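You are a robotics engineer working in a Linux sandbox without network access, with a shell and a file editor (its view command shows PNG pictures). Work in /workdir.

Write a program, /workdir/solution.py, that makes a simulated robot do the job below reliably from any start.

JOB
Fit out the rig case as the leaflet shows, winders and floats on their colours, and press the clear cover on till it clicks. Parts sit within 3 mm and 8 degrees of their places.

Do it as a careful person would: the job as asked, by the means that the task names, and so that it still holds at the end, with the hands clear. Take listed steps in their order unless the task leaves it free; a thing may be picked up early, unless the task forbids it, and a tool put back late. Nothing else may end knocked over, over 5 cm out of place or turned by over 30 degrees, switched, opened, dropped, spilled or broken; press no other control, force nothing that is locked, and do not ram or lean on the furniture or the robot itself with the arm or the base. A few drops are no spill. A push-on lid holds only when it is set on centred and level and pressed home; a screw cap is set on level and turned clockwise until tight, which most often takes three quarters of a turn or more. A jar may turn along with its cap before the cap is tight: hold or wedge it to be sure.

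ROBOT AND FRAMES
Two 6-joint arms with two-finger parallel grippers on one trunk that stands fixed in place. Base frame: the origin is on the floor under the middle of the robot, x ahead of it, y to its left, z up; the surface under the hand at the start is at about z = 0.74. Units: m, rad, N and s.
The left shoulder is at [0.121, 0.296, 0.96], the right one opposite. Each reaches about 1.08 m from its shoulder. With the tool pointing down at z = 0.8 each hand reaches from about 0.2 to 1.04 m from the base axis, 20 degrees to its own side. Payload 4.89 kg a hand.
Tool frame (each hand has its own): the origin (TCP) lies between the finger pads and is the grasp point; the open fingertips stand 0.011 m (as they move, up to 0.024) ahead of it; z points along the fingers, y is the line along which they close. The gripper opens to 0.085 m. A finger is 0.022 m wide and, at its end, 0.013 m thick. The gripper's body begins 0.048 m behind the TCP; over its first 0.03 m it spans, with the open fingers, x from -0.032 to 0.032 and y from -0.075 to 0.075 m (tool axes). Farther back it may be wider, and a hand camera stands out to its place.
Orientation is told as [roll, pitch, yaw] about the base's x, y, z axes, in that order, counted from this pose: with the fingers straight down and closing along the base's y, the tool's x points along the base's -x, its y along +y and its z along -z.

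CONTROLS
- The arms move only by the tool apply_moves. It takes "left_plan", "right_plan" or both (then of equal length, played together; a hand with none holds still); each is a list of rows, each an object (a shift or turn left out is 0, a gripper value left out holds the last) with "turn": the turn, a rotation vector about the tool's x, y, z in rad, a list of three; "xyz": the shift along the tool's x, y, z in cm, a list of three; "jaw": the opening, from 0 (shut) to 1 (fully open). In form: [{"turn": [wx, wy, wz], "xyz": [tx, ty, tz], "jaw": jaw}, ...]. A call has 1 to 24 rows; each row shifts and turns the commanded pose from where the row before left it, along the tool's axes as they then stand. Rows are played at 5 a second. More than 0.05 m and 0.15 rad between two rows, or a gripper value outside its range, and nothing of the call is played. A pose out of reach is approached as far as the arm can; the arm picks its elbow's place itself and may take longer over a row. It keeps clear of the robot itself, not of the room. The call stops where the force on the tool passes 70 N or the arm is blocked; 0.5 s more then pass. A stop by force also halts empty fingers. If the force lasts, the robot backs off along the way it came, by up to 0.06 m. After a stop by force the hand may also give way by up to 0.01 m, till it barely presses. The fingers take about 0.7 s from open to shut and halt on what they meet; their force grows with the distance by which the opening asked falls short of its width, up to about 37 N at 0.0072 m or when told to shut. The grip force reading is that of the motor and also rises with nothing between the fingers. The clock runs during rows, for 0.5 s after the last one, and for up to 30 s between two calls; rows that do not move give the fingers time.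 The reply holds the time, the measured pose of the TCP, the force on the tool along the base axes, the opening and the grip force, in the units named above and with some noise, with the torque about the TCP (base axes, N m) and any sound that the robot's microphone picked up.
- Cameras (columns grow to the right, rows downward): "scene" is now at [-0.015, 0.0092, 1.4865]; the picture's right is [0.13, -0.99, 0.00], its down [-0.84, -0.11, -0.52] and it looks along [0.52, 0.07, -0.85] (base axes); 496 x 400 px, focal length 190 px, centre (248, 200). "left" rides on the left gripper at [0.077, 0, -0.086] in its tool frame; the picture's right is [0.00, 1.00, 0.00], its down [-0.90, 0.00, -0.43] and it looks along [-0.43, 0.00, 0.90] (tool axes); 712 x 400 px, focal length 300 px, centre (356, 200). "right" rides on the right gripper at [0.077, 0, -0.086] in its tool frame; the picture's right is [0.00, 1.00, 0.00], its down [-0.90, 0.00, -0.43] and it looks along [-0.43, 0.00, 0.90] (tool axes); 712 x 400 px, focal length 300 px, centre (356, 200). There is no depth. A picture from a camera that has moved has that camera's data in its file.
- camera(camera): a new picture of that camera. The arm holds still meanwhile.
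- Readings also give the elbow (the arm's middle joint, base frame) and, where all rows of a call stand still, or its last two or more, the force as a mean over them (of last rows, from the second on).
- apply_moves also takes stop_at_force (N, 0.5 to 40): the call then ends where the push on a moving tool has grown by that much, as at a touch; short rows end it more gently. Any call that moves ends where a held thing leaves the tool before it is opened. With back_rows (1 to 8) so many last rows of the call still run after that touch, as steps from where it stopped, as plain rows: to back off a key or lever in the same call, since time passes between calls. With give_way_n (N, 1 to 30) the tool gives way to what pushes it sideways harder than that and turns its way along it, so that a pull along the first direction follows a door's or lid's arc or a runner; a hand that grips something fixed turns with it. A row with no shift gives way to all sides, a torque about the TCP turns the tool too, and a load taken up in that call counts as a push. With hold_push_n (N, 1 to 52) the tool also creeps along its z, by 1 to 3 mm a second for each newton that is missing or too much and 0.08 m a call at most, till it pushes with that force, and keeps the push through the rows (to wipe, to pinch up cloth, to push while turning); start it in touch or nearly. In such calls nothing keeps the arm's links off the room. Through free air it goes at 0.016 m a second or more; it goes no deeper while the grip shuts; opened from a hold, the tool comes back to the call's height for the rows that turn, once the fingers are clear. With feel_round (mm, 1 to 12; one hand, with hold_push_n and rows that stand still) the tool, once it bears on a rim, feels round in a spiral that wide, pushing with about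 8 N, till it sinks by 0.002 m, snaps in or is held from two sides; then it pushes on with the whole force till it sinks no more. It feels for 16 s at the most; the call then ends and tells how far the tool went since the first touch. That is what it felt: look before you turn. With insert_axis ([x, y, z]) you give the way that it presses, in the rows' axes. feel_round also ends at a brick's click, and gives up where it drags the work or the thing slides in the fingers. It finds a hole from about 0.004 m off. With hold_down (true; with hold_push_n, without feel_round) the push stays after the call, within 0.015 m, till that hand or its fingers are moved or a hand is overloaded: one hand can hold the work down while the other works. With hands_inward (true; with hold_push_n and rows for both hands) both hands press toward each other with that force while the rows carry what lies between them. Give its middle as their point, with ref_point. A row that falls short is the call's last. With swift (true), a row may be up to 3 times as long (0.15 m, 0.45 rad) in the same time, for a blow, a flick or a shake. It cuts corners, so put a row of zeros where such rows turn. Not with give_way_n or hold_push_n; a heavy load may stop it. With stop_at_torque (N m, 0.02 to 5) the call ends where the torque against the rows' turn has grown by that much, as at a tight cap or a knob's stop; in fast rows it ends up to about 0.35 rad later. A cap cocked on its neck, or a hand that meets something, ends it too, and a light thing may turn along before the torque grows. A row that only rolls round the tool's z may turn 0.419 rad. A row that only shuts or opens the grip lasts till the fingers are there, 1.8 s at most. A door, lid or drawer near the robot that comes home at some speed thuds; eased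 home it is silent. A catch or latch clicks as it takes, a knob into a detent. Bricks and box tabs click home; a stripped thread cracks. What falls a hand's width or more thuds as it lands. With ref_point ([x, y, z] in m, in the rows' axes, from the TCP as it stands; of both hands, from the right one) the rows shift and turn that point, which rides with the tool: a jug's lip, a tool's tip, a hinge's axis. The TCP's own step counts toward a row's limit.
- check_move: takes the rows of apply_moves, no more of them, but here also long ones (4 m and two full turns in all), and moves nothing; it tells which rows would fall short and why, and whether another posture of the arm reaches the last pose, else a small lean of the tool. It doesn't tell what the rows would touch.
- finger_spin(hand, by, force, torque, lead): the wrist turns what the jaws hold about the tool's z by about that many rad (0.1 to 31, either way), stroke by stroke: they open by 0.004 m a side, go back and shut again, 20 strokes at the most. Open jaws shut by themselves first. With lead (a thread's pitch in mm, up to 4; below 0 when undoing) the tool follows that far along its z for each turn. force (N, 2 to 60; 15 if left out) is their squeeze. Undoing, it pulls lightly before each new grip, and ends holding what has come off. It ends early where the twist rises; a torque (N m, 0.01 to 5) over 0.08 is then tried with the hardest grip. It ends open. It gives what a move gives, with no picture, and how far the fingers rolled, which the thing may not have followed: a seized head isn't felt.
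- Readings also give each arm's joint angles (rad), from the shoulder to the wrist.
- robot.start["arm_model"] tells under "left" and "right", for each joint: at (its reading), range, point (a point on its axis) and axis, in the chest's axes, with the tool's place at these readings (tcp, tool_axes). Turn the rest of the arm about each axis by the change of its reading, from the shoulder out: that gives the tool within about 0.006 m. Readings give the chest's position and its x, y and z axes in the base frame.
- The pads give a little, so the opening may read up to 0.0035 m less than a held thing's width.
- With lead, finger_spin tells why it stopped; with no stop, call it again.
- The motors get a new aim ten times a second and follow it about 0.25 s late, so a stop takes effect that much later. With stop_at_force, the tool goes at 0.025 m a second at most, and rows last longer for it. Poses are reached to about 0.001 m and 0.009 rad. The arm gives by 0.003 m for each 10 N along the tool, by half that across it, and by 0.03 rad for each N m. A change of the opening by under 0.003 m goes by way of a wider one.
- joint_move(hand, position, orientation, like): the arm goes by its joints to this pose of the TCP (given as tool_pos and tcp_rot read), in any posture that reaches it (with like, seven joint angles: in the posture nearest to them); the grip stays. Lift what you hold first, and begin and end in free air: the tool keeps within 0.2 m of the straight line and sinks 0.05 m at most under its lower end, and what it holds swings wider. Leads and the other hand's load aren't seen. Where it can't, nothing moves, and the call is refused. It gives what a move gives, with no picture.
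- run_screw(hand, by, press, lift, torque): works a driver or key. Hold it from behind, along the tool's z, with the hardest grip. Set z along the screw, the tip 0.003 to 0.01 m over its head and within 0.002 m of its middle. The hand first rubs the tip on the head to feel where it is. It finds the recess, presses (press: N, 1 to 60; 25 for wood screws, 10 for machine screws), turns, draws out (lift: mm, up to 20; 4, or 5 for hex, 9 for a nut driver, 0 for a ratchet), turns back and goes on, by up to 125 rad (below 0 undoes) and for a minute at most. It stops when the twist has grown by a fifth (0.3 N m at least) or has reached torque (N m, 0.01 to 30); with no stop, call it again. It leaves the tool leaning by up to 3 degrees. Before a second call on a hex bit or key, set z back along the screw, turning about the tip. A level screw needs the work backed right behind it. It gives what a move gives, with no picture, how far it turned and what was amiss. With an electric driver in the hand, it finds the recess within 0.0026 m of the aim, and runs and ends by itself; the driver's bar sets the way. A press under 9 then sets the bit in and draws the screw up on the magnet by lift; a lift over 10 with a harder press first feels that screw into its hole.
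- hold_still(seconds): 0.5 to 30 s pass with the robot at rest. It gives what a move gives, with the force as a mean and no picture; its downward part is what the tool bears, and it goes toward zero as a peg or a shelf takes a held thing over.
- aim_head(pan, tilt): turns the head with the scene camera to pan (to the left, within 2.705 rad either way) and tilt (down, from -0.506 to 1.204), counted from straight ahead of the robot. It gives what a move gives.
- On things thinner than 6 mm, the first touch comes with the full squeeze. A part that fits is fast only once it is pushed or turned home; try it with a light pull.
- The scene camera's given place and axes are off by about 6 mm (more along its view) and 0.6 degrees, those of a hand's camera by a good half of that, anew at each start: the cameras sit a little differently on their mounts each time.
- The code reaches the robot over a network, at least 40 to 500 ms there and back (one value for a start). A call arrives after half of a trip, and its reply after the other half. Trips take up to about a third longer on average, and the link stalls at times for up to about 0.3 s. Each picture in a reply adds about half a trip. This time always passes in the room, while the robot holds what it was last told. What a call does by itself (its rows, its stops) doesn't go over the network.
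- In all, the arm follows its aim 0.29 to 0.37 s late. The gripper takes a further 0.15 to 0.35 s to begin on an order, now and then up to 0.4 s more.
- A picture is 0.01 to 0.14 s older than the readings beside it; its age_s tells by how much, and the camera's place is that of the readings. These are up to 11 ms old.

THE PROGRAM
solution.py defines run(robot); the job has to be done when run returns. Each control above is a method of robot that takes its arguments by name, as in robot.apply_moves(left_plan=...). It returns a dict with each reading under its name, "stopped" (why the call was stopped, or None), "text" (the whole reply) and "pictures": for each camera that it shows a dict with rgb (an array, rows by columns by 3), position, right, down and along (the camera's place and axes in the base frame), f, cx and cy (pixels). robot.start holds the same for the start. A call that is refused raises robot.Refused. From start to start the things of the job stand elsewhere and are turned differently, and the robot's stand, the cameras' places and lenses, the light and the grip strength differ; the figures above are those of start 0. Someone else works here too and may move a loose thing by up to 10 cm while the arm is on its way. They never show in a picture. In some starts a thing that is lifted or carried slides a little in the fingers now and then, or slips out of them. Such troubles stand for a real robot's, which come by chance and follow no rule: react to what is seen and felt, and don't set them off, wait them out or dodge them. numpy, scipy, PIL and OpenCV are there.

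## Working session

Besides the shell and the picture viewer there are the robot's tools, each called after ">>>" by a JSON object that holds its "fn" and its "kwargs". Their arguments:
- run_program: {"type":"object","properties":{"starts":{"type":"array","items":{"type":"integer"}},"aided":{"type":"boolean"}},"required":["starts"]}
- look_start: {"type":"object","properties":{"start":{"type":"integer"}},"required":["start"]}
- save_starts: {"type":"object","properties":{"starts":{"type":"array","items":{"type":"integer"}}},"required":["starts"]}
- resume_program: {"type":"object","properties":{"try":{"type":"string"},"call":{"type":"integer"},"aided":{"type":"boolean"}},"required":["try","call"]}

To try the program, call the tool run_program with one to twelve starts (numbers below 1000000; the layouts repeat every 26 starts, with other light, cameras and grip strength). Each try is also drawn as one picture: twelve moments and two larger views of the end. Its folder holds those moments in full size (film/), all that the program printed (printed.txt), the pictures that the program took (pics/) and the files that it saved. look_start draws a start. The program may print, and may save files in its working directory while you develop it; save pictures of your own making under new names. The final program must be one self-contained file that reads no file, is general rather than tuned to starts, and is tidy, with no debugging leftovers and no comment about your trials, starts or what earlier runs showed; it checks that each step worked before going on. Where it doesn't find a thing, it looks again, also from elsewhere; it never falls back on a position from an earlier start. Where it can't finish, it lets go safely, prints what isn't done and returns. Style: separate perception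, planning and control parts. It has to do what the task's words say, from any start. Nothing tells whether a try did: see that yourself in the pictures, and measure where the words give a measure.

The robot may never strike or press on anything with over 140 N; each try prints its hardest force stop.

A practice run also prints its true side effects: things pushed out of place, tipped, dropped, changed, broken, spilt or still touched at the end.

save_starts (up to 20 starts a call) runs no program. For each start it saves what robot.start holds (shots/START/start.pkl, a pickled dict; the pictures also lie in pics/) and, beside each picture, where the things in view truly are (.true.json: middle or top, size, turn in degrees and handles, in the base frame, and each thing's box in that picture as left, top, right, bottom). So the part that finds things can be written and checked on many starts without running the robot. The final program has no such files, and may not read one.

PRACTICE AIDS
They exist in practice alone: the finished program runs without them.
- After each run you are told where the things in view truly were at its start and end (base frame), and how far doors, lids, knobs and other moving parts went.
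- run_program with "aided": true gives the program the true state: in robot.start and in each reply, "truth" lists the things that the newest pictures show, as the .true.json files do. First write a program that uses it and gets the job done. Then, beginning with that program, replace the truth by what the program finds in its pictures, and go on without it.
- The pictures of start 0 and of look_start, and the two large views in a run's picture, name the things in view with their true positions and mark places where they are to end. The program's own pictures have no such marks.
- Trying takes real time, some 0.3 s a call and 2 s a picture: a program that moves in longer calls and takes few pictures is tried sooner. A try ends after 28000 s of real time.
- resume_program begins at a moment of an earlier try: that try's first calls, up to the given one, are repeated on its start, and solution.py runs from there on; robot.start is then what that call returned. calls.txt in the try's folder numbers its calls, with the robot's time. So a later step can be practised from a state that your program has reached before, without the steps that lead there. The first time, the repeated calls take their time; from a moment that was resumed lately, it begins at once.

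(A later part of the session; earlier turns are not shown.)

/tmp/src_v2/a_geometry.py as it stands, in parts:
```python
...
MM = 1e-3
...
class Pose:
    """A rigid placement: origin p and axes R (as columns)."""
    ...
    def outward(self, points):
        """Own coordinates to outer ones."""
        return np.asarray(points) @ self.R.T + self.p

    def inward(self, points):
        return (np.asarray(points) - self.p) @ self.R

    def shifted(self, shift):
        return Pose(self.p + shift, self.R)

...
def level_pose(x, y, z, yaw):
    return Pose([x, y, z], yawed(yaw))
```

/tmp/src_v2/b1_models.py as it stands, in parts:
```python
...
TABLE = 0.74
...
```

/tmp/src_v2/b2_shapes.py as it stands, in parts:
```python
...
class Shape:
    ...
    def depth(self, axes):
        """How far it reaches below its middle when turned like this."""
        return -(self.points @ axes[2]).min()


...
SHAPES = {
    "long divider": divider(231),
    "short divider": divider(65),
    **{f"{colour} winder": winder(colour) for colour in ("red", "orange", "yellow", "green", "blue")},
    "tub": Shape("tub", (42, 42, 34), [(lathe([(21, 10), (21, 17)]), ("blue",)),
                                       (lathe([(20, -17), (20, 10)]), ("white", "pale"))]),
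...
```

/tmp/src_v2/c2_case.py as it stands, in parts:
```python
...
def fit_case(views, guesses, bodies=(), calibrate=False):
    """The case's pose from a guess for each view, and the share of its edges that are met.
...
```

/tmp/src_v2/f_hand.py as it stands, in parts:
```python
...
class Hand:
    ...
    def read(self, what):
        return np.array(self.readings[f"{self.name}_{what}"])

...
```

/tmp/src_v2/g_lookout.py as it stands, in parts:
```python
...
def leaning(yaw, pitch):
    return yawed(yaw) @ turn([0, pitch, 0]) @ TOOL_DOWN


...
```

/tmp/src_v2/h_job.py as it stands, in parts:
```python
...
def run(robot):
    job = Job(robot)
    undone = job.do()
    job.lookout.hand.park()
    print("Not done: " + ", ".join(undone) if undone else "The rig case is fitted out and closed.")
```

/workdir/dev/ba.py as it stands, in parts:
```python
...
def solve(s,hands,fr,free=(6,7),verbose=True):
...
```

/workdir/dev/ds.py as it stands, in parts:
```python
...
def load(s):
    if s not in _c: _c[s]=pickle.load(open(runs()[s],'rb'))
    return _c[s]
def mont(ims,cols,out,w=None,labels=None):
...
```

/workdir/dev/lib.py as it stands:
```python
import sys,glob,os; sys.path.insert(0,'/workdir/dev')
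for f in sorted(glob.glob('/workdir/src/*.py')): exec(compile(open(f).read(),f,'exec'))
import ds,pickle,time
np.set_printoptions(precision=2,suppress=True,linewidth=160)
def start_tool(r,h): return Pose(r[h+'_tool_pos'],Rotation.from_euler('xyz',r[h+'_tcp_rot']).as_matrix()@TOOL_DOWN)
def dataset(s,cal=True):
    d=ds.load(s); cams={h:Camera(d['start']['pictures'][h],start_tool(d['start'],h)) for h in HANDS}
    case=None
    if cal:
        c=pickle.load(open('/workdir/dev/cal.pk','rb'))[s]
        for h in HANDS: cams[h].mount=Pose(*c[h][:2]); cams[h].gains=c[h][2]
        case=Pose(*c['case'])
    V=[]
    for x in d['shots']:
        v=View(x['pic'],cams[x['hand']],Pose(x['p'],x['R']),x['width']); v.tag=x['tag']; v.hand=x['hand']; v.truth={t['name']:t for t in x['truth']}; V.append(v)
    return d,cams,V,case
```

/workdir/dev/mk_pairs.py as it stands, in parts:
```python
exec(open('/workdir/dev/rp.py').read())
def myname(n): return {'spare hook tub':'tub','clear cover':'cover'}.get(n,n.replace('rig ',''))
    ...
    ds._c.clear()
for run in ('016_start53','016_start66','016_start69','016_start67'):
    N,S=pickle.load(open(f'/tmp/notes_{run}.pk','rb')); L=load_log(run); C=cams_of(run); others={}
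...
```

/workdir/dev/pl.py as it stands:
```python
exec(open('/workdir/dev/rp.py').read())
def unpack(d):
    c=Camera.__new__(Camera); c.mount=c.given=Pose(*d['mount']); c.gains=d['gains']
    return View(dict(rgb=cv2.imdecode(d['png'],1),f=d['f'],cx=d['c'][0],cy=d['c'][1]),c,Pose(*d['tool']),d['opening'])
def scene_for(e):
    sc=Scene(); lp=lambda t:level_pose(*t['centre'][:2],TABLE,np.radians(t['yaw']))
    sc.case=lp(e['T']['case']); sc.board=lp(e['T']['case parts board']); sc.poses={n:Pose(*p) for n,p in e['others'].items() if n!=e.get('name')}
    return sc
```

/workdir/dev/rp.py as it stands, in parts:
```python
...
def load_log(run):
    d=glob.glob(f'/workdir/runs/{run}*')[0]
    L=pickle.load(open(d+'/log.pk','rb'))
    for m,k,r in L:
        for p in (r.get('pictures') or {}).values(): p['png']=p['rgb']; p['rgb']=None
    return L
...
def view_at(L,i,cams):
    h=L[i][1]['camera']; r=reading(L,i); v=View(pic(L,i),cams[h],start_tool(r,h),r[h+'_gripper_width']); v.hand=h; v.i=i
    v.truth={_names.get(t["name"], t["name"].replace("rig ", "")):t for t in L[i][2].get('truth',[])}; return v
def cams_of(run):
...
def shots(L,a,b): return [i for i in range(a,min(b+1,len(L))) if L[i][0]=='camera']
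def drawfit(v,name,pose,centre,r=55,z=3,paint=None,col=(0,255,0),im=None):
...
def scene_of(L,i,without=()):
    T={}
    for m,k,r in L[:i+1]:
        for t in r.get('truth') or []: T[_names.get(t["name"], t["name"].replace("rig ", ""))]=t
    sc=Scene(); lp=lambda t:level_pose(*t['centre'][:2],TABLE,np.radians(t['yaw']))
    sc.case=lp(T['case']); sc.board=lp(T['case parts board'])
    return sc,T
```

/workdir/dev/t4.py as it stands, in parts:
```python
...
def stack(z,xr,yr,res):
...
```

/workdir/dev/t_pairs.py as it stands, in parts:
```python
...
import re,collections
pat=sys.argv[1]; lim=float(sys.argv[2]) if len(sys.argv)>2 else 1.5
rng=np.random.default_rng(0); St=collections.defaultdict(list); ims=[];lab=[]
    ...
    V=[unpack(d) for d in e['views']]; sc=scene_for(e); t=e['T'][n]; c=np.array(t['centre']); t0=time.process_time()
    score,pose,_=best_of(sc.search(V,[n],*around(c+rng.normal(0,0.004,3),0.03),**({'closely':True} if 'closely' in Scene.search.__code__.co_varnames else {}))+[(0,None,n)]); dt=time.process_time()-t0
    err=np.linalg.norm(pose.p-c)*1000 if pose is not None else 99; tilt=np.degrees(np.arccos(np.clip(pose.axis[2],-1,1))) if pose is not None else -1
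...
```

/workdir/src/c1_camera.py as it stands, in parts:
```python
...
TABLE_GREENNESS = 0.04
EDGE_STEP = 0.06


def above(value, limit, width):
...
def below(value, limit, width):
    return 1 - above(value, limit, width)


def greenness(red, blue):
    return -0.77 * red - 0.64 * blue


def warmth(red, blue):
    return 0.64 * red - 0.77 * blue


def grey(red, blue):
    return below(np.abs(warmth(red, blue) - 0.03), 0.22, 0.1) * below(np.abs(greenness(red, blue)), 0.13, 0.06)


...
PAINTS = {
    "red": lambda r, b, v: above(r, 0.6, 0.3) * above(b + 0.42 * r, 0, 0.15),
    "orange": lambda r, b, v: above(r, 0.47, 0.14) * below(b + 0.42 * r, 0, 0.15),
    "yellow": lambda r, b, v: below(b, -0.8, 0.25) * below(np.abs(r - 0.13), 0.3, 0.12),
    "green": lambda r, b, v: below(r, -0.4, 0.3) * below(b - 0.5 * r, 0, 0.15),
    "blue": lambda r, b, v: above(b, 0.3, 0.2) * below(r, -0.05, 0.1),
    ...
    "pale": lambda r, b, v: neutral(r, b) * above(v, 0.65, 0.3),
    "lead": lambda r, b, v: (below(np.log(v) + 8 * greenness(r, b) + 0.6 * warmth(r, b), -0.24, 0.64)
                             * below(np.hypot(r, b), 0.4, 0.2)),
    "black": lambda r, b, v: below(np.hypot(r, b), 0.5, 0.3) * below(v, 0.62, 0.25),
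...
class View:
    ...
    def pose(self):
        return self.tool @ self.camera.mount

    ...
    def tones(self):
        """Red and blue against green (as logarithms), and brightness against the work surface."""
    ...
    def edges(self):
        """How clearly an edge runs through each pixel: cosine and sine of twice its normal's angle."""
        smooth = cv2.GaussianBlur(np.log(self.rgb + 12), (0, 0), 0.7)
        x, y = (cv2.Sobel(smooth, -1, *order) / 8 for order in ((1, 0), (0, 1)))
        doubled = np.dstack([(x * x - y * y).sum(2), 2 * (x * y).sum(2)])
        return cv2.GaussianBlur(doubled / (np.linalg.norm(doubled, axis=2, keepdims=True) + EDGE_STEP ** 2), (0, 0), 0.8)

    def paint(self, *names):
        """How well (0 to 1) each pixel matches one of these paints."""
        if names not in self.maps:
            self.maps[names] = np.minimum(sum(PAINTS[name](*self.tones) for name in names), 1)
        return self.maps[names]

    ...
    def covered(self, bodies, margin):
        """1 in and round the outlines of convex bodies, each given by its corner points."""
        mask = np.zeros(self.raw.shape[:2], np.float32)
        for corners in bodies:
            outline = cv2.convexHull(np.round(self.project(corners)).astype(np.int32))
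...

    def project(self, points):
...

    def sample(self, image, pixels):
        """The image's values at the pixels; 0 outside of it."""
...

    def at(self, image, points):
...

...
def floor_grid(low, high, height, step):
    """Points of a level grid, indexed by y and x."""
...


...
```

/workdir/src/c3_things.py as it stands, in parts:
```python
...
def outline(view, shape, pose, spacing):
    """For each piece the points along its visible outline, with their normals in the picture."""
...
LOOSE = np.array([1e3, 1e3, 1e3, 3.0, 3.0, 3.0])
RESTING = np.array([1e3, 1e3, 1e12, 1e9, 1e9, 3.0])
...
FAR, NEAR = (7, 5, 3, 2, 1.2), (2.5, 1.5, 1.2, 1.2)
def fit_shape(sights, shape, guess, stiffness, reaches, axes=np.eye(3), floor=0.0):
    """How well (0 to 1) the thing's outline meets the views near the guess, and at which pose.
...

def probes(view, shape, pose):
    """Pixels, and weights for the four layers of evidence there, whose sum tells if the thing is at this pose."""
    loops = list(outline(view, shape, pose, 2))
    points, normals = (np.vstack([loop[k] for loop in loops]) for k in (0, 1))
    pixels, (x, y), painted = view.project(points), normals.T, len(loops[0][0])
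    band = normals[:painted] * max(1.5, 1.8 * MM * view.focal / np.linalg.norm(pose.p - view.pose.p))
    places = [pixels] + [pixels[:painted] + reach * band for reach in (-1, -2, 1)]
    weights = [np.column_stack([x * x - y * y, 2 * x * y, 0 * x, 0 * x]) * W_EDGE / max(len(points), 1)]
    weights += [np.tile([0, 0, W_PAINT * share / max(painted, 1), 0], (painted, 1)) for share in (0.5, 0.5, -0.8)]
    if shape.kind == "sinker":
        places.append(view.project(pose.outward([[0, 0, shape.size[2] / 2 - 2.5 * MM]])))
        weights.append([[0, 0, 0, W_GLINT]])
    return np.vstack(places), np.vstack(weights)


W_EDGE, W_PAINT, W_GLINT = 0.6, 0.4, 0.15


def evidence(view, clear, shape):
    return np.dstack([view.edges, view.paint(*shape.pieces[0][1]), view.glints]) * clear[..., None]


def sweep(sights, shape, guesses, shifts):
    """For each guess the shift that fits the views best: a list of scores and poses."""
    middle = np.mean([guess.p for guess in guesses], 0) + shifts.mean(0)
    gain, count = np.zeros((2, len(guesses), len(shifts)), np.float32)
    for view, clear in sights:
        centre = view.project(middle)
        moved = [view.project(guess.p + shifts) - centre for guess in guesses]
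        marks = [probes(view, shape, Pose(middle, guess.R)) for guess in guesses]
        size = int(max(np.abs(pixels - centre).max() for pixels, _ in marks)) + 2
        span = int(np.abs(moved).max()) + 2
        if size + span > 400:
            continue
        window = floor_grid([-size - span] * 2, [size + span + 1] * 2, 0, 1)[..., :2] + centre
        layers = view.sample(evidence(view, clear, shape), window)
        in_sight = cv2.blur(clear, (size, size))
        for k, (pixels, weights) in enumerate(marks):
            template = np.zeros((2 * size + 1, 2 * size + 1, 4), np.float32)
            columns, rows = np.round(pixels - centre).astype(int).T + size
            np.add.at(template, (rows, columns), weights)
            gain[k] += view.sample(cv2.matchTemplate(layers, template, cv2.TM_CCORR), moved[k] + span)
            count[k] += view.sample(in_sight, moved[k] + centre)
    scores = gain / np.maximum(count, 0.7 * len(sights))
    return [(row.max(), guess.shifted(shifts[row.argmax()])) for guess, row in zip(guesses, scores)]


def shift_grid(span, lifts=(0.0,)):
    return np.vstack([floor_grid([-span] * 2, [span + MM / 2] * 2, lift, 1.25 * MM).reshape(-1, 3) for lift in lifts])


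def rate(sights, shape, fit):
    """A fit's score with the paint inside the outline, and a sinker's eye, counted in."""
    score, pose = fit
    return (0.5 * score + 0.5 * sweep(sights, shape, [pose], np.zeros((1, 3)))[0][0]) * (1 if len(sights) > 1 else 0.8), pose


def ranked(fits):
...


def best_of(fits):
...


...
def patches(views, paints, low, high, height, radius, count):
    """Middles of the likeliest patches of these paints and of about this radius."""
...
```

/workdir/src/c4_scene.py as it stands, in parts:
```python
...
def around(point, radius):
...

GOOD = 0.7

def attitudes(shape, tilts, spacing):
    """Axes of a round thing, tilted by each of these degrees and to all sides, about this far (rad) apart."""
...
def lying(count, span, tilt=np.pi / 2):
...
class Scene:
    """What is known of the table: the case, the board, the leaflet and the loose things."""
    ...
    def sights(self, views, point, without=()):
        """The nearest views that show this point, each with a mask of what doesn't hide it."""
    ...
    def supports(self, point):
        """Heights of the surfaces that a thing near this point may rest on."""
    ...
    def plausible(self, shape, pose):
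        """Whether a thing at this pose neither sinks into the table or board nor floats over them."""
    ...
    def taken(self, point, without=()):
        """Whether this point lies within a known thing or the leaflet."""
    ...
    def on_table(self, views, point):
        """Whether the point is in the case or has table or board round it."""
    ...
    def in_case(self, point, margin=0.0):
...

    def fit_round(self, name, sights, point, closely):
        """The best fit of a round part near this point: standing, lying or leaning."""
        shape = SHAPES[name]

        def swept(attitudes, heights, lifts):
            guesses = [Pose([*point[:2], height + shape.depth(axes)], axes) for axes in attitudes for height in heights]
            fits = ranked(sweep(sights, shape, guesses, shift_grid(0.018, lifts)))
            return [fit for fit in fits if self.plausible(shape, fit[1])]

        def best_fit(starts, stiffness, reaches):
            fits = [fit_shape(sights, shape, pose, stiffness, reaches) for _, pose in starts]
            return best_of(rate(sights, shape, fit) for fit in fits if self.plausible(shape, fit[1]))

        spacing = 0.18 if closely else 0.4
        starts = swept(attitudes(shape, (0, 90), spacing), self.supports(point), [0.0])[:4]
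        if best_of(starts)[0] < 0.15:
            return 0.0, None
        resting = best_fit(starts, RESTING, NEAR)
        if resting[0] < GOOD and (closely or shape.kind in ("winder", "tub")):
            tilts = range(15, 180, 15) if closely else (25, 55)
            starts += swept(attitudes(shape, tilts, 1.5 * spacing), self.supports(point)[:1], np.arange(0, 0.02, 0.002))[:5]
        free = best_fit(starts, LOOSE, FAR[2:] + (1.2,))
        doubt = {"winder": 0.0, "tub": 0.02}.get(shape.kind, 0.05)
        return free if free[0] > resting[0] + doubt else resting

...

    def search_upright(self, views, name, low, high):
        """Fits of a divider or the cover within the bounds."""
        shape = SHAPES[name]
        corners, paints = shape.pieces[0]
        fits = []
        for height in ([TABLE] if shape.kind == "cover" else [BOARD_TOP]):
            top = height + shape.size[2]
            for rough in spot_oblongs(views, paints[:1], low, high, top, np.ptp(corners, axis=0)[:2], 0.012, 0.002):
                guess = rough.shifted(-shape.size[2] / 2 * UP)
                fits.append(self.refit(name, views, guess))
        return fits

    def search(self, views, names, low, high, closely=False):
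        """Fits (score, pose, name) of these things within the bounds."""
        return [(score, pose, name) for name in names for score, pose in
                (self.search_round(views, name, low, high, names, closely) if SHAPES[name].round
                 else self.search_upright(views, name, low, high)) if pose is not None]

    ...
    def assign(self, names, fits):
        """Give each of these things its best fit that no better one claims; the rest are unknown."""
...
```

View /workdir/v/a.png

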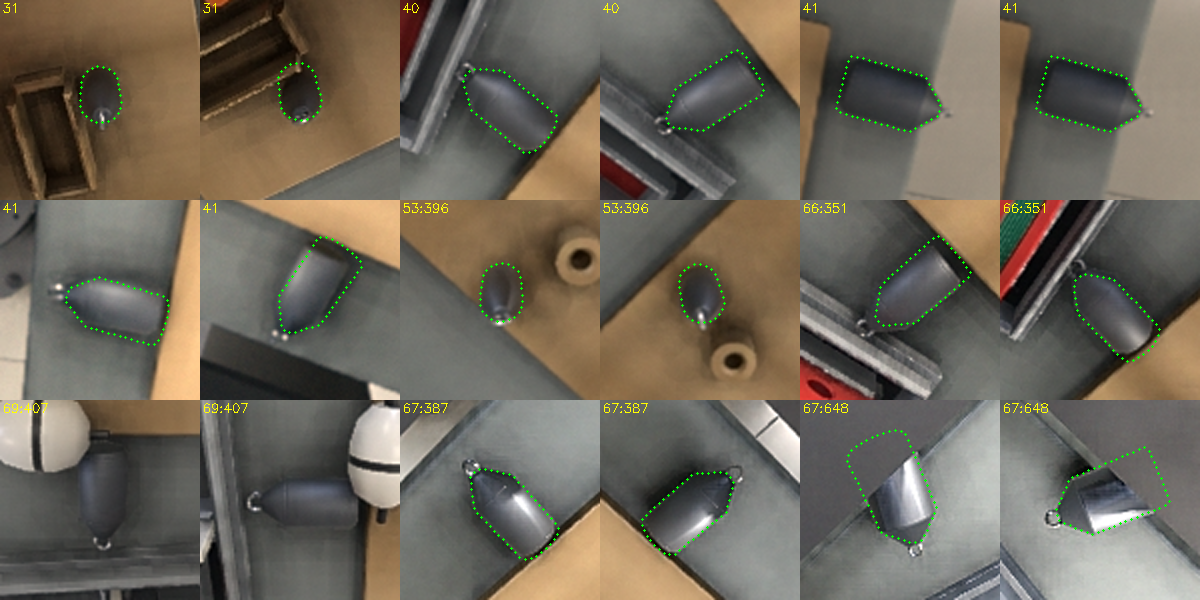

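```bash
cd /workdir; cat > dev/t_cue.py <<'E'
exec(open('/workdir/dev/pl.py').read())
ims=[];lab=[]
want=[('40','medium'),('41','medium'),('66:351','medium'),('69:407','medium'),('67:387','medium')]
for e in pickle.load(open('dev/pairs.pk','rb')):
    n=e['name']
    if (e['src'],n.split()[0]) not in want or 'sinker' not in n: continue
    v=unpack(e['views'][0]); c=np.array(e['T'][n]['centre']); r,b,val=v.tones
    sm=cv2.GaussianBlur(v.rgb,(0,0),1.2)+4; r2,b2=np.log(sm[...,0]/sm[...,1]),np.log(sm[...,2]/sm[...,1])
    ims+=[drawfit(v,n,None,c,r=50,z=2)]+[drawfit(v,n,None,c,r=50,z=2,paint=np.clip(p,0,1).astype(np.float32)) for p in (0.5-greenness(r,b)*7,0.5-warmth(r,b)*3,v.paint('lead'),np.linalg.norm(v.edges,axis=2),v.glints)]
ds.mont(ims,6,'v/a.png')
E
python3 dev/t_cue.py
```

```text
(no output)
```

View /workdir/v/a.png

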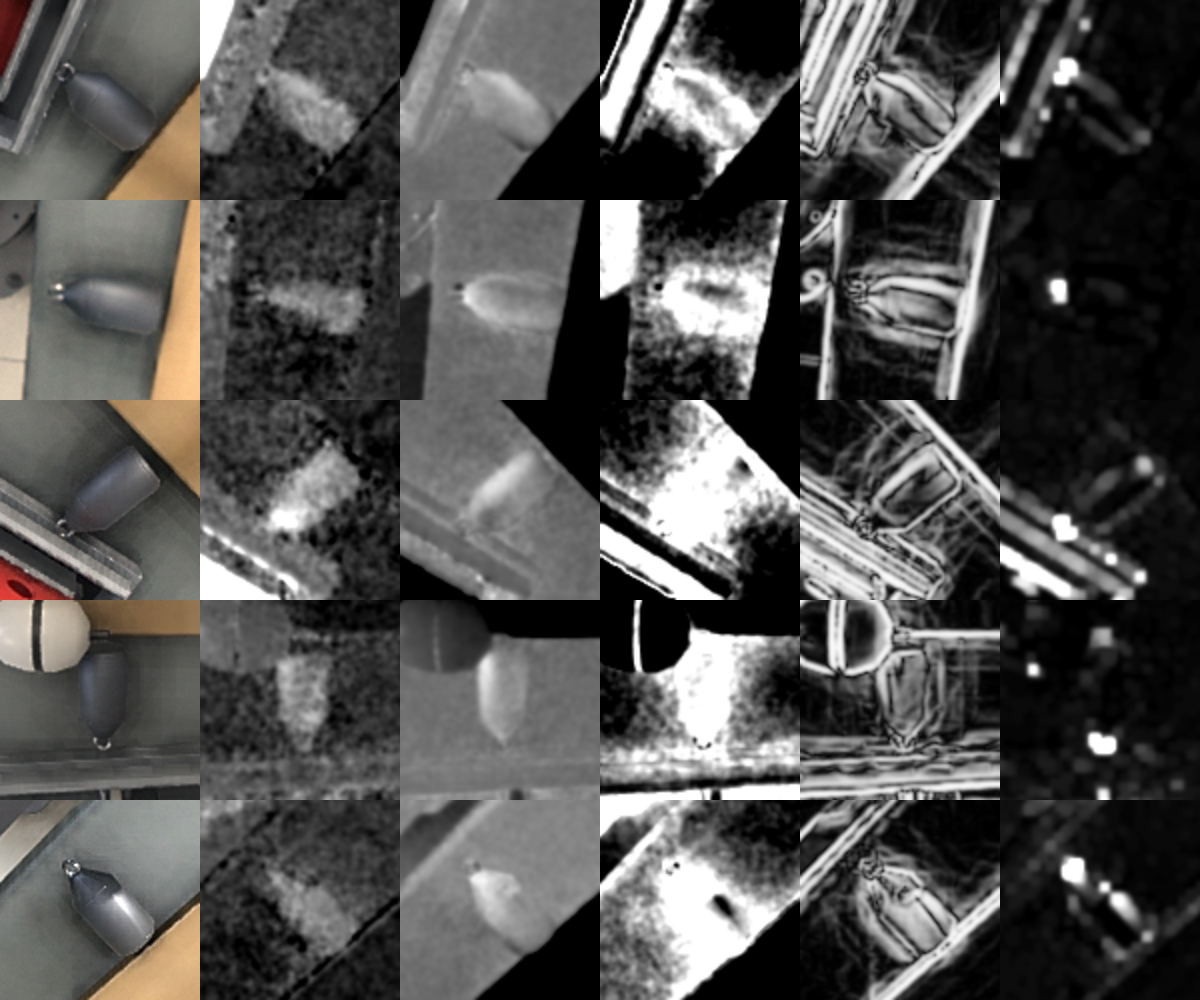

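```bash
cd /workdir; cat > dev/t_lead2.py <<'E'
exec(open('/workdir/dev/pl.py').read())
I=[];O=[];ims=[];lab=[];TP={}
for e in pickle.load(open('dev/pairs.pk','rb')):
    n=e['name']
    if 'sinker' not in n: continue
    t=e['T'][n]; c=np.array(t['centre']); sh=SHAPES[n]; V=[unpack(d) for d in e['views']]; sc=scene_for(e); S=sc.sights(V,c)
    def q(P):
        s=0
        for v,cl in S:
            m=v.covered([P.outward(sh.points)],0)*cl; r,b,_=v.tones
            s+=0.3*v.at(v.glints,P.outward([[0,0,sh.size[2]/2-2.5*MM]]))[0]+10*np.sum(m*np.clip(-greenness(r,b),-0.05,0.03))/max(m.sum(),1)
        return s
    P=Pose(c)
    if t['tilt']>5: P=max((Pose(c,A) for A in lying(120,2*np.pi,np.radians(t['tilt']))),key=q)
    TP[e['src'],n]=(P.p,P.R)
    for v,cl in S:
        m=v.covered([P.outward(sh.points)],0); F=np.dstack([*v.tones[:2],np.log(v.tones[2])])
        inn=(cv2.erode(m,np.ones((5,5)))*cl)>0.5; out=((cv2.dilate(m,np.ones((15,15)))-cv2.dilate(m,np.ones((5,5))))*cl>0.5)&(grey(*v.tones[:2])>0.5)
        I.append(F[inn]);O.append(F[out])
        if t['tilt']>5:
            ims.append(drawfit(v,n,P,c,r=45,z=2)); lab.append(e['src'])
            print(e['src'],n[:3],'in',np.median(F[inn],0),'out',np.median(F[out],0) if out.any() else '') if v is S[0][0] else 0
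I=np.vstack(I);O=np.vstack(O); print(len(I),len(O)); np.set_printoptions(precision=3)
print(np.percentile(I,[10,50,90],axis=0),np.percentile(O,[10,50,90],axis=0))
X=np.vstack([I,O]); y=np.r_[np.ones(len(I)),np.zeros(len(O))]; W=np.r_[np.ones(len(I))/len(I),np.ones(len(O))/len(O)]
for cols in ([0,1,2],[0,1]):
    A=np.c_[X[:,cols],np.ones(len(X))]; w=np.zeros(A.shape[1])
    for _ in range(30):
        p=1/(1+np.exp(-A@w)); w+=np.linalg.solve((A.T*(W*p*(1-p)))@A+1e-9*np.eye(len(w)),A.T@(W*(y-p)))
    print(w,(W*((p>0.5)==y)).sum()/2)
p=PAINTS['lead'](X[:,0],X[:,1],np.exp(X[:,2])); print('old',(W*((p>0.5)==y)).sum()/2)
ds.mont(ims,7,'v/a.png',labels=lab); pickle.dump(TP,open('dev/sinker_true.pk','wb'))
E
python3 dev/t_lead2.py
```

```text
30 sma in [-0.02  0.01 -0.72] out [-0.02 -0.05 -0.4 ]
34 lar in [-0.01  0.01 -0.72] out [-0.03 -0.03 -0.6 ]
40 med in [-0.01  0.03 -0.39] out [-0.02 -0.04 -0.49]
41 lar in [-0.03  0.02 -0.6 ] out [-0.01 -0.06 -0.28]
41 med in [-0.01  0.01 -0.56] out [-0.02 -0.04 -0.66]
50 lar in [-0.    0.01 -0.5 ] out [-0.01 -0.05 -0.52]
66:351 med in [-0.    0.04 -0.52] out [-0.02 -0.04 -0.81]
69:407 med in [-0.02  0.05 -0.58] out [-0.02 -0.04 -0.67]
69:431 med in [-0.02  0.04 -0.59] out [-0.02 -0.04 -0.68]
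67:387 med in [-0.02  0.03 -0.83] out [-0.03 -0.02 -0.76]
67:439 med in [-0.04  0.04 -0.5 ] out [-0.03 -0.03 -0.32]
67:560 lar in [-0.04  0.04 -0.45] out [-0.03 -0.02 -0.17]
67:600 lar in [-0.03  0.04 -0.63] out [ 0.13 -0.18 -0.16]
67:648 lar in [-0.01  0.02 -0.78] out [-0.02 -0.01 -0.75]
80100 54660
[[-0.053 -0.138 -0.938]
 [-0.006  0.005 -0.655]
 [ 0.116  0.074 -0.226]] [[-0.037 -0.063 -0.784]
 [-0.018 -0.045 -0.386]
 [ 0.002 -0.015 -0.138]]
[84.86  61.528 -4.017  0.143] 0.8966906213555779
[75.723 54.316  1.998] 0.8739147827016449
old 0.8204281695082026
```

View /workdir/v/a.png

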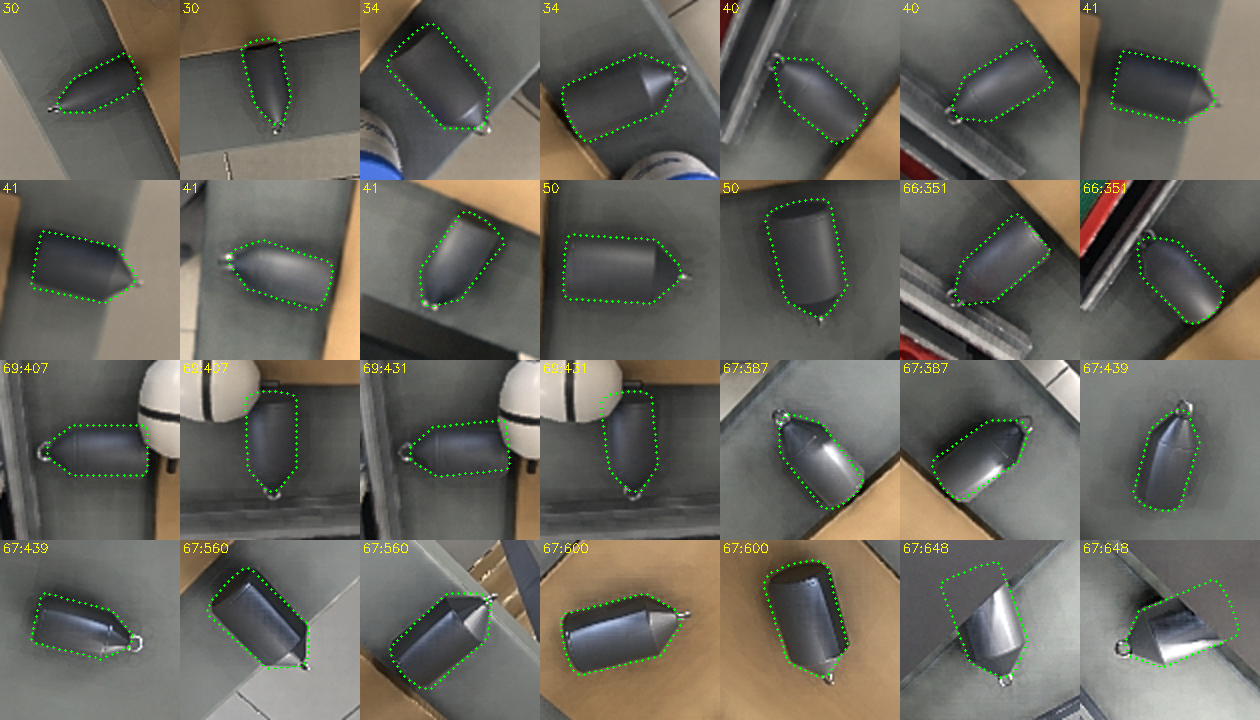

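```bash
cd /workdir; cat > dev/ed.py <<'E'
def sub(f,a,b,cnt=1):
    f='/workdir/src/'+f if not f.startswith(('dev','/')) else f
    s=open(f).read(); assert a in s,(f,a[:60]); open(f,'w').write(s.replace(a,b,cnt))
def between(f,a,b,new):
    f='/workdir/src/'+f
    s=open(f).read(); i=s.index(a); j=s.index(b,i) if b else len(s); open(f,'w').write(s[:i]+new+s[j:])
E
python3 - <<'E'
exec(open('/workdir/dev/ed.py').read())
sub('c1_camera.py','''    "lead": lambda r, b, v: (below(np.log(v) + 8 * greenness(r, b) + 0.6 * warmth(r, b), -0.24, 0.64)
                             * below(np.hypot(r, b), 0.4, 0.2)),''','''    "dull": lambda r, b, v: (below(np.log(v) + 8 * greenness(r, b) + 0.6 * warmth(r, b), -0.24, 0.64)
                             * below(np.hypot(r, b), 0.4, 0.2)),
    "lead": lambda r, b, v: (below(np.log(v) + LA * greenness(r, b) + LB * warmth(r, b), LC, LD)
                             * below(np.hypot(r, b), 0.4, 0.2)),''')
sub('c1_camera.py','EDGE_STEP = 0.06\n','EDGE_STEP = 0.06\nLA, LB, LC, LD = 24, 0.6, 0.0, 1.0\n')
between('c4_scene.py','    def fit_round','    def search_upright','''    def fit_round(self, name, sights, point, closely=False):
        """The best fit of a round part near this point: standing, lying or leaning."""
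        shape = SHAPES[name]

        def swept(attitudes, heights, shifts):
            guesses = [Pose([*point[:2], height + shape.depth(axes)], axes) for axes in attitudes for height in heights]
            return [fit for fit in ranked(sweep(sights, shape, guesses, shifts)) if self.plausible(shape, fit[1])]

        def best_fit(starts, stiffness, reaches):
            fits = [fit_shape(sights, shape, pose, stiffness, reaches) for _, pose in starts]
            return best_of(rate(sights, shape, fit) for fit in fits if self.plausible(shape, fit[1]))

        starts = swept(attitudes(shape, (0, 90), 0.4), self.supports(point), shift_grid(0.028 if closely else 0.018))[:4]
        if best_of(starts)[0] < 0.12:
            return 0.0, None
        if closely:
            point = starts[0][1].p
            starts = swept(attitudes(shape, (0, 90), 0.13), self.supports(point), shift_grid(0.012))[:4]
        resting = best_fit(starts, RESTING, NEAR)
        if resting[0] < GOOD[shape.kind] and (closely or shape.kind in ("winder", "tub")):
            tilts = range(15, 180, 15) if closely else (25, 55)
            starts += swept(attitudes(shape, tilts, 0.27 if closely else 0.6), self.supports(point)[:1],
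                            shift_grid(0.015, np.arange(0, 0.02, 0.002)))[:5]
        free = best_fit(starts, LOOSE, FAR[2:] + (1.2,))
        doubt = {"winder": 0.0, "tub": 0.02}.get(shape.kind, 0.05)
        return free if free[0] > resting[0] + doubt else resting

    def search_round(self, views, name, low, high, without):
        """Fits of a round part within the bounds."""
        shape = SHAPES[name]
        radius = {"winder": 0.016, "tub": 0.018, "float": 0.011, "sinker": 0.008}[shape.kind]
        height = TABLE + {"tub": 0.038, "float": 0.034}.get(shape.kind, 0.022)
        points = [point for point in patches(views, shape.pieces[0][1][:1], low, high, height, radius, 40)
                  if not self.in_case(point, 0.005) and not self.taken(point, without) and self.on_table(views, point)]
        sighted = [(self.sights(views, point, without), point) for point in points[:9 if radius < 0.015 else 3]]
        return [self.fit_round(name, sights, point) for sights, point in sighted if sights]

''')
sub('c4_scene.py','GOOD = 0.7','GOOD = {"winder": 0.7, "tub": 0.65, "float": 0.6, "sinker": 0.55}')
sub('c4_scene.py','high, closely=False):','high):'); sub('c4_scene.py','names, closely)','names)')
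sub('dev/t_pairs.py',"score,pose,_=best_of(sc.search(V,[n],*around(c+rng.normal(0,0.004,3),0.03),**({'closely':True} if 'closely' in Scene.search.__code__.co_varnames else {}))+[(0,None,n)])","g=c+rng.normal(0,0.005,3); score,pose=sc.fit_round(n,sc.sights(V,g),g,True)")
sub('dev/t_pairs.py',"pat=sys.argv[1]","exec(os.environ.get('SET','')); pat=sys.argv[1]")
E
(SET="LA,LB,LC,LD=24,0.6,0,1.0" python3 dev/t_pairs.py sinker > /tmp/a.txt) & SET="LA,LB,LC,LD=16,0.6,-0.1,0.8" python3 dev/t_pairs.py sinker > /tmp/b.txt; wait; cat /tmp/a.txt /tmp/b.txt
```

```text
27 large sinker 0.62 [ 0.01  0.42 -2.03] tilt 1/0 z 0.771
38 small sinker 0.73 [ 0.1  -0.07 -1.67] tilt 4/0 z 0.767
40 large sinker 0.64 [ 0.3  -0.01 -1.49] tilt 2/0 z 0.762
40 medium sinker 0.65 [ 0.84  0.24 -2.  ] tilt 90/84 z 0.751
41 large sinker 0.54 [-0.44 -1.46 -0.  ] tilt 90/90 z 0.751
41 medium sinker 0.52 [ 2.79 -0.84  0.  ] tilt 90/90 z 0.749
53:396 small sinker 0.75 [-0.53  0.39 -1.99] tilt 5/0 z 0.767
66:351 medium sinker 0.53 [ 0.15  0.26 -2.  ] tilt 90/84 z 0.751
67:648 large sinker 0.36 [-0.32 -0.19 -1.  ] tilt 90/80 z 0.752
sinker 38 score [0.46 0.52 0.68] err [0.42 1.29 2.09] s 4.3
sinker tilted 14 score [0.36 0.52 0.56] err [0.75 2.14 2.91] s 6.2
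27 large sinker 0.61 [-0.01  0.42 -2.09] tilt 1/0 z 0.771
40 large sinker 0.65 [ 0.28 -0.04 -1.48] tilt 2/0 z 0.762
40 medium sinker 0.59 [ 0.84  0.25 -2.  ] tilt 90/84 z 0.751
41 large sinker 0.60 [-0.43 -1.59 -0.  ] tilt 90/90 z 0.751
41 medium sinker 0.53 [ 2.73 -0.67  0.  ] tilt 90/90 z 0.749
53:396 small sinker 0.75 [-0.56  0.41 -1.86] tilt 5/0 z 0.767
66:351 medium sinker 0.46 [ 1.    3.34 -2.  ] tilt 90/84 z 0.751
67:387 medium sinker 0.57 [1.54 0.19 0.  ] tilt 90/90 z 0.749
67:648 large sinker 0.36 [-0.38 -0.14 -1.  ] tilt 90/80 z 0.752
sinker 38 score [0.47 0.56 0.69] err [0.42 1.24 2.13] s 3.8
sinker tilted 14 score [0.36 0.46 0.57] err [0.93 2.62 4.02] s 5.7
```

```bash
cd /workdir; python3 dev/t_pairs.py "float|tub|winder" 1.8 > /tmp/a.txt &
cat > dev/t_surv.py <<'E'
exec(open('/workdir/dev/pl.py').read()); exec(os.environ.get('SET',''))
import re
for e in pickle.load(open('dev/surveys.pk','rb')):
    V=[unpack(d) for d in e['views']]; sc=scene_for(e); T=e['T']; o=''; t0=time.process_time()
    sc.leaflet=level_pose(*T['case leaflet']['centre'][:2],TABLE,np.radians(T['case leaflet']['yaw']))@Pose([0,-0.095,0])
    sc.poses={n:p for n,p in sc.poses.items() if not SHAPES[n].round or not re.search(sys.argv[1],n)}
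    for kinds in (("winder", "tub"), ("float",), ("sinker",)):
        names=[n for n in SHAPES if SHAPES[n].kind in kinds and re.search(sys.argv[1],n)]
        fits=sc.search(V,names,*around(sc.board.p,0.32)); sc.assign(names,fits)
        for n in names:
            true=[f[0] for f in fits if f[2]==n and np.linalg.norm((f[1].p-T[n]['centre'])[:2])<0.008]
            false=[f[0] for f in fits if f[2]==n and min(np.linalg.norm((f[1].p-T[m]['centre'])[:2]) for m in names if m==n or 'sinker' in m)>0.03]
            er=np.linalg.norm(sc.poses[n].p-T[n]['centre'])*1000 if n in sc.poses else -1
            o+=f"|{n[:3]}{'L' if T[n]['tilt']>5 else ''} {100*max(true+[0]):.0f}/{100*max(false+[0]):.0f}"+(f" e={er:.0f}!" if not 0<=er<3 else '')
    print(e['src'],o,'%.0fs'%(time.process_time()-t0),flush=True)
E
python3 dev/t_surv.py . ; wait; cat /tmp/a.txt
```

```text
27 |redL 85/0|ora 87/36|yel 85/0|greL 90/0|blu 92/46|tub 80/49|ora 72/0|whi 72/28|sma 0/39 e=110!|med 70/40|lar 66/36 48s
26 |red 86/0|ora 88/30|yel 87/0|gre 93/0|blu 90/39|tub 85/45|ora 74/0|whi 50/28|sma 0/37 e=145!|med 67/34|lar 62/33 45s
28 |red 84/0|ora 88/29|yel 80/0|gre 81/0|blu 92/41|tubL 75/41|ora 73/0|whi 67/27|sma 64/36|med 55/36|lar 67/39 46s
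30 |red 86/0|ora 89/28|yel 89/0|greL 91/0|blu 92/42|tub 79/38|ora 71/0|whi 83/34|smaL 75/37|med 70/30|lar 65/31 53s
31 |red 85/0|ora 80/28|yel 84/0|gre 88/0|blu 88/39|tubL 72/49|ora 80/0|whi 78/39|sma 70/38|med 75/36|lar 62/35 48s
34 |red 86/0|ora 81/31|yel 87/0|gre 87/0|blu 93/40|tubL 76/47|ora 79/0|whi 74/21|sma 64/42|med 53/39|larL 70/37 51s
38 |red 88/0|ora 81/30|yel 82/0|gre 86/0|bluL 90/34|tub 79/31|ora 65/0|whi 67/20|sma 67/30|med 86/31|lar 57/28 53s
39 |red 89/0|oraL 89/30|yel 84/0|gre 87/0|blu 92/37|tub 78/41|ora 78/35|whi 66/31|sma 80/43|med 76/43|lar 72/45 47s
40 |red 85/0|ora 87/27|yel 85/0|greL 82/0|blu 93/34|tub 73/37|ora 81/0|whi 43/26|sma 74/35|medL 56/34|lar 72/33 42s
41 |red 86/0|ora 84/30|yelL 80/0|gre 83/0|blu 83/40|tub 81/36|ora 73/0|whi 74/29|sma 39/29|medL 49/26|larL 49/26 50s
48 |red 88/0|ora 85/28|yel 84/0|gre 86/0|bluL 86/33|tub 63/37|ora 75/0|whi 66/22|sma 56/36|med 60/35|lar 64/34 46s
Still running in the background as job /tmp/bash_jobs.1000/07aab3db8a6f (pid 5138).
```

```bash
cd /workdir; sleep 45; cat /tmp/bash_jobs.1000/07aab3db8a6f/stdout | tail -22; cat > dev/prof.py <<'E'
exec(open('/workdir/dev/pl.py').read())
import cProfile,pstats
e=pickle.load(open('dev/surveys.pk','rb'))[0]
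V=[unpack(d) for d in e['views']]; sc=scene_for(e); sc.poses={}
cProfile.run("sc.search(V,['small sinker','red winder','white float'],*around(sc.board.p,0.32))",'/tmp/p')
pstats.Stats('/tmp/p').sort_stats('tottime').print_stats(10)
E
python3 dev/prof.py | tail -18 | cut -c1-150
```

```text
30 |red 86/0|ora 89/28|yel 89/0|greL 91/0|blu 92/42|tub 79/38|ora 71/0|whi 83/34|smaL 75/37|med 70/30|lar 65/31 53s
31 |red 85/0|ora 80/28|yel 84/0|gre 88/0|blu 88/39|tubL 72/49|ora 80/0|whi 78/39|sma 70/38|med 75/36|lar 62/35 48s
34 |red 86/0|ora 81/31|yel 87/0|gre 87/0|blu 93/40|tubL 76/47|ora 79/0|whi 74/21|sma 64/42|med 53/39|larL 70/37 51s
38 |red 88/0|ora 81/30|yel 82/0|gre 86/0|bluL 90/34|tub 79/31|ora 65/0|whi 67/20|sma 67/30|med 86/31|lar 57/28 53s
39 |red 89/0|oraL 89/30|yel 84/0|gre 87/0|blu 92/37|tub 78/41|ora 78/35|whi 66/31|sma 80/43|med 76/43|lar 72/45 47s
40 |red 85/0|ora 87/27|yel 85/0|greL 82/0|blu 93/34|tub 73/37|ora 81/0|whi 43/26|sma 74/35|medL 56/34|lar 72/33 42s
41 |red 86/0|ora 84/30|yelL 80/0|gre 83/0|blu 83/40|tub 81/36|ora 73/0|whi 74/29|sma 39/29|medL 49/26|larL 49/26 50s
48 |red 88/0|ora 85/28|yel 84/0|gre 86/0|bluL 86/33|tub 63/37|ora 75/0|whi 66/22|sma 56/36|med 60/35|lar 64/34 46s
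50 |red 81/0|oraL 92/28|yel 84/0|gre 81/0|blu 87/35|tub 70/38|ora 81/31|whi 52/28|sma 0/36 e=574!|med 65/36|larL 63/35 47s
27 white float 0.80 [ 0.46 -0.49  1.77] tilt 3/0 z 0.767
28 orange float 0.82 [-0.13 -0.25  2.26] tilt 0/0 z 0.776
28 white float 0.82 [ 0.32 -0.03  1.94] tilt 2/0 z 0.776
48 orange winder 0.72 [-1.21  0.51 -1.5 ] tilt 89/0 z 0.775
48 white float 0.77 [ 0.39 -0.07  2.54] tilt 2/0 z 0.776
53:478 orange float 0.80 [-0.5   0.47  1.77] tilt 0/0 z 0.776
53:505 white float 0.76 [ 0.81 -0.2   1.89] tilt 2/0 z 0.767
winder 63 score [0.72 0.89 0.92] err [0.5  0.99 1.99] s 2.2
winder tilted 21 score [0.84 0.86 0.91] err [0.71 0.95 1.65] s 3.1
float 31 score [0.5  0.74 0.81] err [0.59 1.97 2.57] s 4.0
tub 13 score [0.79 0.8  0.85] err [0.57 0.8  1.27] s 3.8
tub tilted 3 score [0.77 0.79 0.87] err [1.09 1.48 1.57] s 10.9
float tilted 2 score [0.6  0.61 0.63] err [1.11 1.34 1.4 ] s 8.1
         2109265 function calls (2106541 primitive calls) in 19.586 seconds

   Ordered by: internal time
   List reduced from 285 to 10 due to restriction <10>

   ncalls  tottime  percall  cumtime  percall filename:lineno(function)
     1385   13.436    0.010   13.436    0.010 {matchTemplate}
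      505    0.719    0.001    1.973    0.004 /workdir/src/c3_things.py:96(evidence)
     9716    0.343    0.000    1.673    0.000 /workdir/src/c3_things.py:5(outline)
    52046    0.328    0.000    0.328    0.000 {method 'reduce' of 'numpy.ufunc' objects}
     3964    0.275    0.000    0.275    0.000 {blur}
    19959    0.229    0.000    0.444    0.000 /workdir/src/c1_camera.py:135(project)
     5283    0.188    0.000    1.755    0.000 /workdir/src/c3_things.py:30(match_outline)
     6555    0.151    0.000    0.151    0.000 {convexHull}
```

```bash
cd /workdir; python3 - <<'E'
exec(open('/workdir/dev/ed.py').read())
between('c3_things.py','def probes','def shift_grid','''W_EDGE, W_PAINT, W_GLINT = 0.6, 0.4, 0.15


def probes(view, shape, pose):
    """Pixels, layers of evidence and weights whose sum tells whether the thing is at this pose."""
    scale = view.focal / np.linalg.norm(pose.p - view.pose.p)
    loops = list(outline(view, shape, pose, max(2, 0.12 * shape.reach * scale)))
    points, normals = (np.vstack([loop[k] for loop in loops]) for k in (0, 1))
    pixels, (x, y), painted = view.project(points), normals.T, len(loops[0][0])
    band = normals[:painted] * max(1.5, 1.8 * MM * scale)
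    found = [(pixels, layer, W_EDGE * part / max(len(x), 1)) for layer, part in enumerate((x * x - y * y, 2 * x * y))]
    found += [(pixels[:painted] + reach * band, 2, W_PAINT * share / max(painted, 1))
              for reach, share in ((-1, 0.5), (-2, 0.5), (1, -0.8))]
    if shape.kind == "sinker":
        found.append((view.project(pose.outward([[0, 0, shape.size[2] / 2 - 2.5 * MM]])), 3, W_GLINT))
    return (np.vstack([places for places, _, _ in found]),
            *(np.concatenate([np.broadcast_to(probe[k], len(probe[0])) for probe in found]) for k in (1, 2)))


def sweep(sights, shape, guesses, shifts):
    """For each guess the shift that fits the views best: a list of scores and poses."""
    middle = np.mean([guess.p for guess in guesses], 0) + shifts.mean(0)
    gain, count = np.zeros((2, len(guesses), len(shifts)), np.float32)
    for view, clear in sights:
        centre = view.project(middle)
        moved = [view.project(guess.p + shifts) - centre for guess in guesses]
        marks = [probes(view, shape, Pose(middle, guess.R)) for guess in guesses]
        size = int(max(np.abs(mark[0] - centre).max(initial=1) for mark in marks)) + 2
        span = int(np.abs(moved).max()) + 2
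        if size + span > 400:
            continue
        window = floor_grid([-size - span] * 2, [size + span + 1] * 2, 0, 1)[..., :2] + centre
        shown = view.sample(clear, window)
        layers = np.stack([view.sample(layer, window) * shown
                           for layer in (*view.edges, view.paint(*shape.pieces[0][1]), view.glints)])
        cuts = np.lib.stride_tricks.sliding_window_view(layers, (2 * span + 1,) * 2, (1, 2))
        shown = cv2.blur(shown, (size, size))
        for k, (pixels, layer, weights) in enumerate(marks):
            columns, rows = np.round(pixels - centre).astype(int).T + size
            response = np.einsum("k,kij->ij", weights.astype(np.float32), cuts[layer, rows, columns])
            gain[k] += view.sample(response, moved[k] + span)
            count[k] += view.sample(shown, moved[k] + span + size)
    scores = gain / np.maximum(count, 0.7 * len(sights))
    return [(row.max(), guess.shifted(shifts[row.argmax()])) for guess, row in zip(guesses, scores)]


''')
sub('c1_camera.py','''        doubled = np.dstack([(x * x - y * y).sum(2), 2 * (x * y).sum(2)])
        return cv2.GaussianBlur(doubled / (np.linalg.norm(doubled, axis=2, keepdims=True) + EDGE_STEP ** 2), (0, 0), 0.8)''','''        doubled = (x * x - y * y).sum(2), 2 * (x * y).sum(2)
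        return [cv2.GaussianBlur(part / (np.hypot(*doubled) + EDGE_STEP ** 2), (0, 0), 0.8) for part in doubled]''')
sub('c4_scene.py','''patches(views, shape.pieces[0][1][:1], low''','''patches(views, ("dull",) if shape.kind == "sinker" else shape.pieces[0][1][:1], low''')
E
python3 dev/prof.py | tail -18 | cut -c1-150;  python3 dev/t_pairs.py sinker 1.8 > /tmp/a.txt & python3 dev/t_surv.py sinker; wait; cat /tmp/a.txt
```

```text
         2306046 function calls (2302250 primitive calls) in 4.767 seconds

   Ordered by: internal time
   List reduced from 284 to 10 due to restriction <10>

   ncalls  tottime  percall  cumtime  percall filename:lineno(function)
      170    0.383    0.002    2.017    0.012 /workdir/src/c3_things.py:97(sweep)
    10096    0.366    0.000    1.796    0.000 /workdir/src/c3_things.py:5(outline)
    53600    0.323    0.000    0.323    0.000 {method 'reduce' of 'numpy.ufunc' objects}
    20603    0.239    0.000    0.467    0.000 /workdir/src/c1_camera.py:135(project)
     5398    0.201    0.000    1.882    0.000 /workdir/src/c3_things.py:30(match_outline)
     6747    0.171    0.000    0.171    0.000 {convexHull}
    20796    0.170    0.000    0.170    0.000 {remap}
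    25783    0.129    0.000    0.132    0.000 /workdir/src/a_geometry.py:70(inward)
    34332    0.121    0.000    0.178    0.000 /workdir/src/a_geometry.py:60(__matmul__)


27 |sma 0/39 e=110!|med 71/40|lar 66/37 5s
26 |sma 55/39|med 67/38|lar 66/36 3s
28 |sma 65/36|med 55/39|lar 68/41 3s
30 |smaL 75/37|med 70/32|lar 65/32 4s
31 |sma 70/38|med 74/37|lar 61/35 4s
34 |sma 65/40|med 53/38|larL 60/35 4s
38 |sma 67/33|med 85/29|lar 58/31 4s
39 |sma 80/52|med 76/49|lar 72/45 3s
40 |sma 74/36|medL 55/36|lar 71/34 3s
41 |sma 42/30|medL 50/28|larL 49/27 4s
48 |sma 56/35|med 61/36|lar 64/35 3s
50 |sma 69/39|med 65/38|larL 63/36 3s
27 large sinker 0.63 [ 0.    0.41 -2.06] tilt 1/0 z 0.771
40 medium sinker 0.64 [ 0.84  0.24 -2.  ] tilt 90/84 z 0.751
53:396 small sinker 0.75 [-0.53  0.39 -1.99] tilt 5/0 z 0.767
66:351 medium sinker 0.53 [ 0.69  0.26 -2.  ] tilt 90/84 z 0.751
67:648 large sinker 0.36 [-0.42 -0.15 -1.  ] tilt 90/80 z 0.752
sinker 38 score [0.46 0.52 0.68] err [0.42 1.29 2.1 ] s 0.4
sinker tilted 14 score [0.36 0.52 0.57] err [0.76 1.95 2.18] s 0.6
```

```bash
cd /workdir; cat > dev/t_top.py <<'E'
exec(open('/workdir/dev/rp.py').read())
L=load_log('016_start69'); C=cams_of('016_start69'); sc,T=scene_of(L,60)
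V=[view_at(L,i,C) for i in shots(L,0,50)]; V=[v for v in V if v.pose.p[2]<1.05][:6]
case=fit_case(V,[sc.case]*len(V))[0]; ims=[]
for v in V[1:3]:
    g=floor_grid((-0.13,-0.08),(0.13,0.08),0.0225,0.00025); im=np.clip(v.at(v.rgb,case.outward(g))*1.5,0,255).astype(np.uint8).copy()
    for x in range(-120,121,20): cv2.line(im,((x+130)*4,0),((x+130)*4,8),(255,255,0)); cv2.putText(im,str(x),((x+130)*4-10,20),0,0.35,(255,255,0))
    for y in range(-60,61,20): cv2.line(im,(0,(y+80)*4),(8,(y+80)*4),(255,255,0)); cv2.putText(im,str(y),(10,(y+80)*4+4),0,0.35,(255,255,0))
    ims.append(im); print(case.inward(v.pose.p))
ds.mont(ims,1,'v/a.png')
E
python3 dev/t_top.py
```

```text
[ 0.03 -0.06  0.22]
[0.02 0.08 0.23]
```

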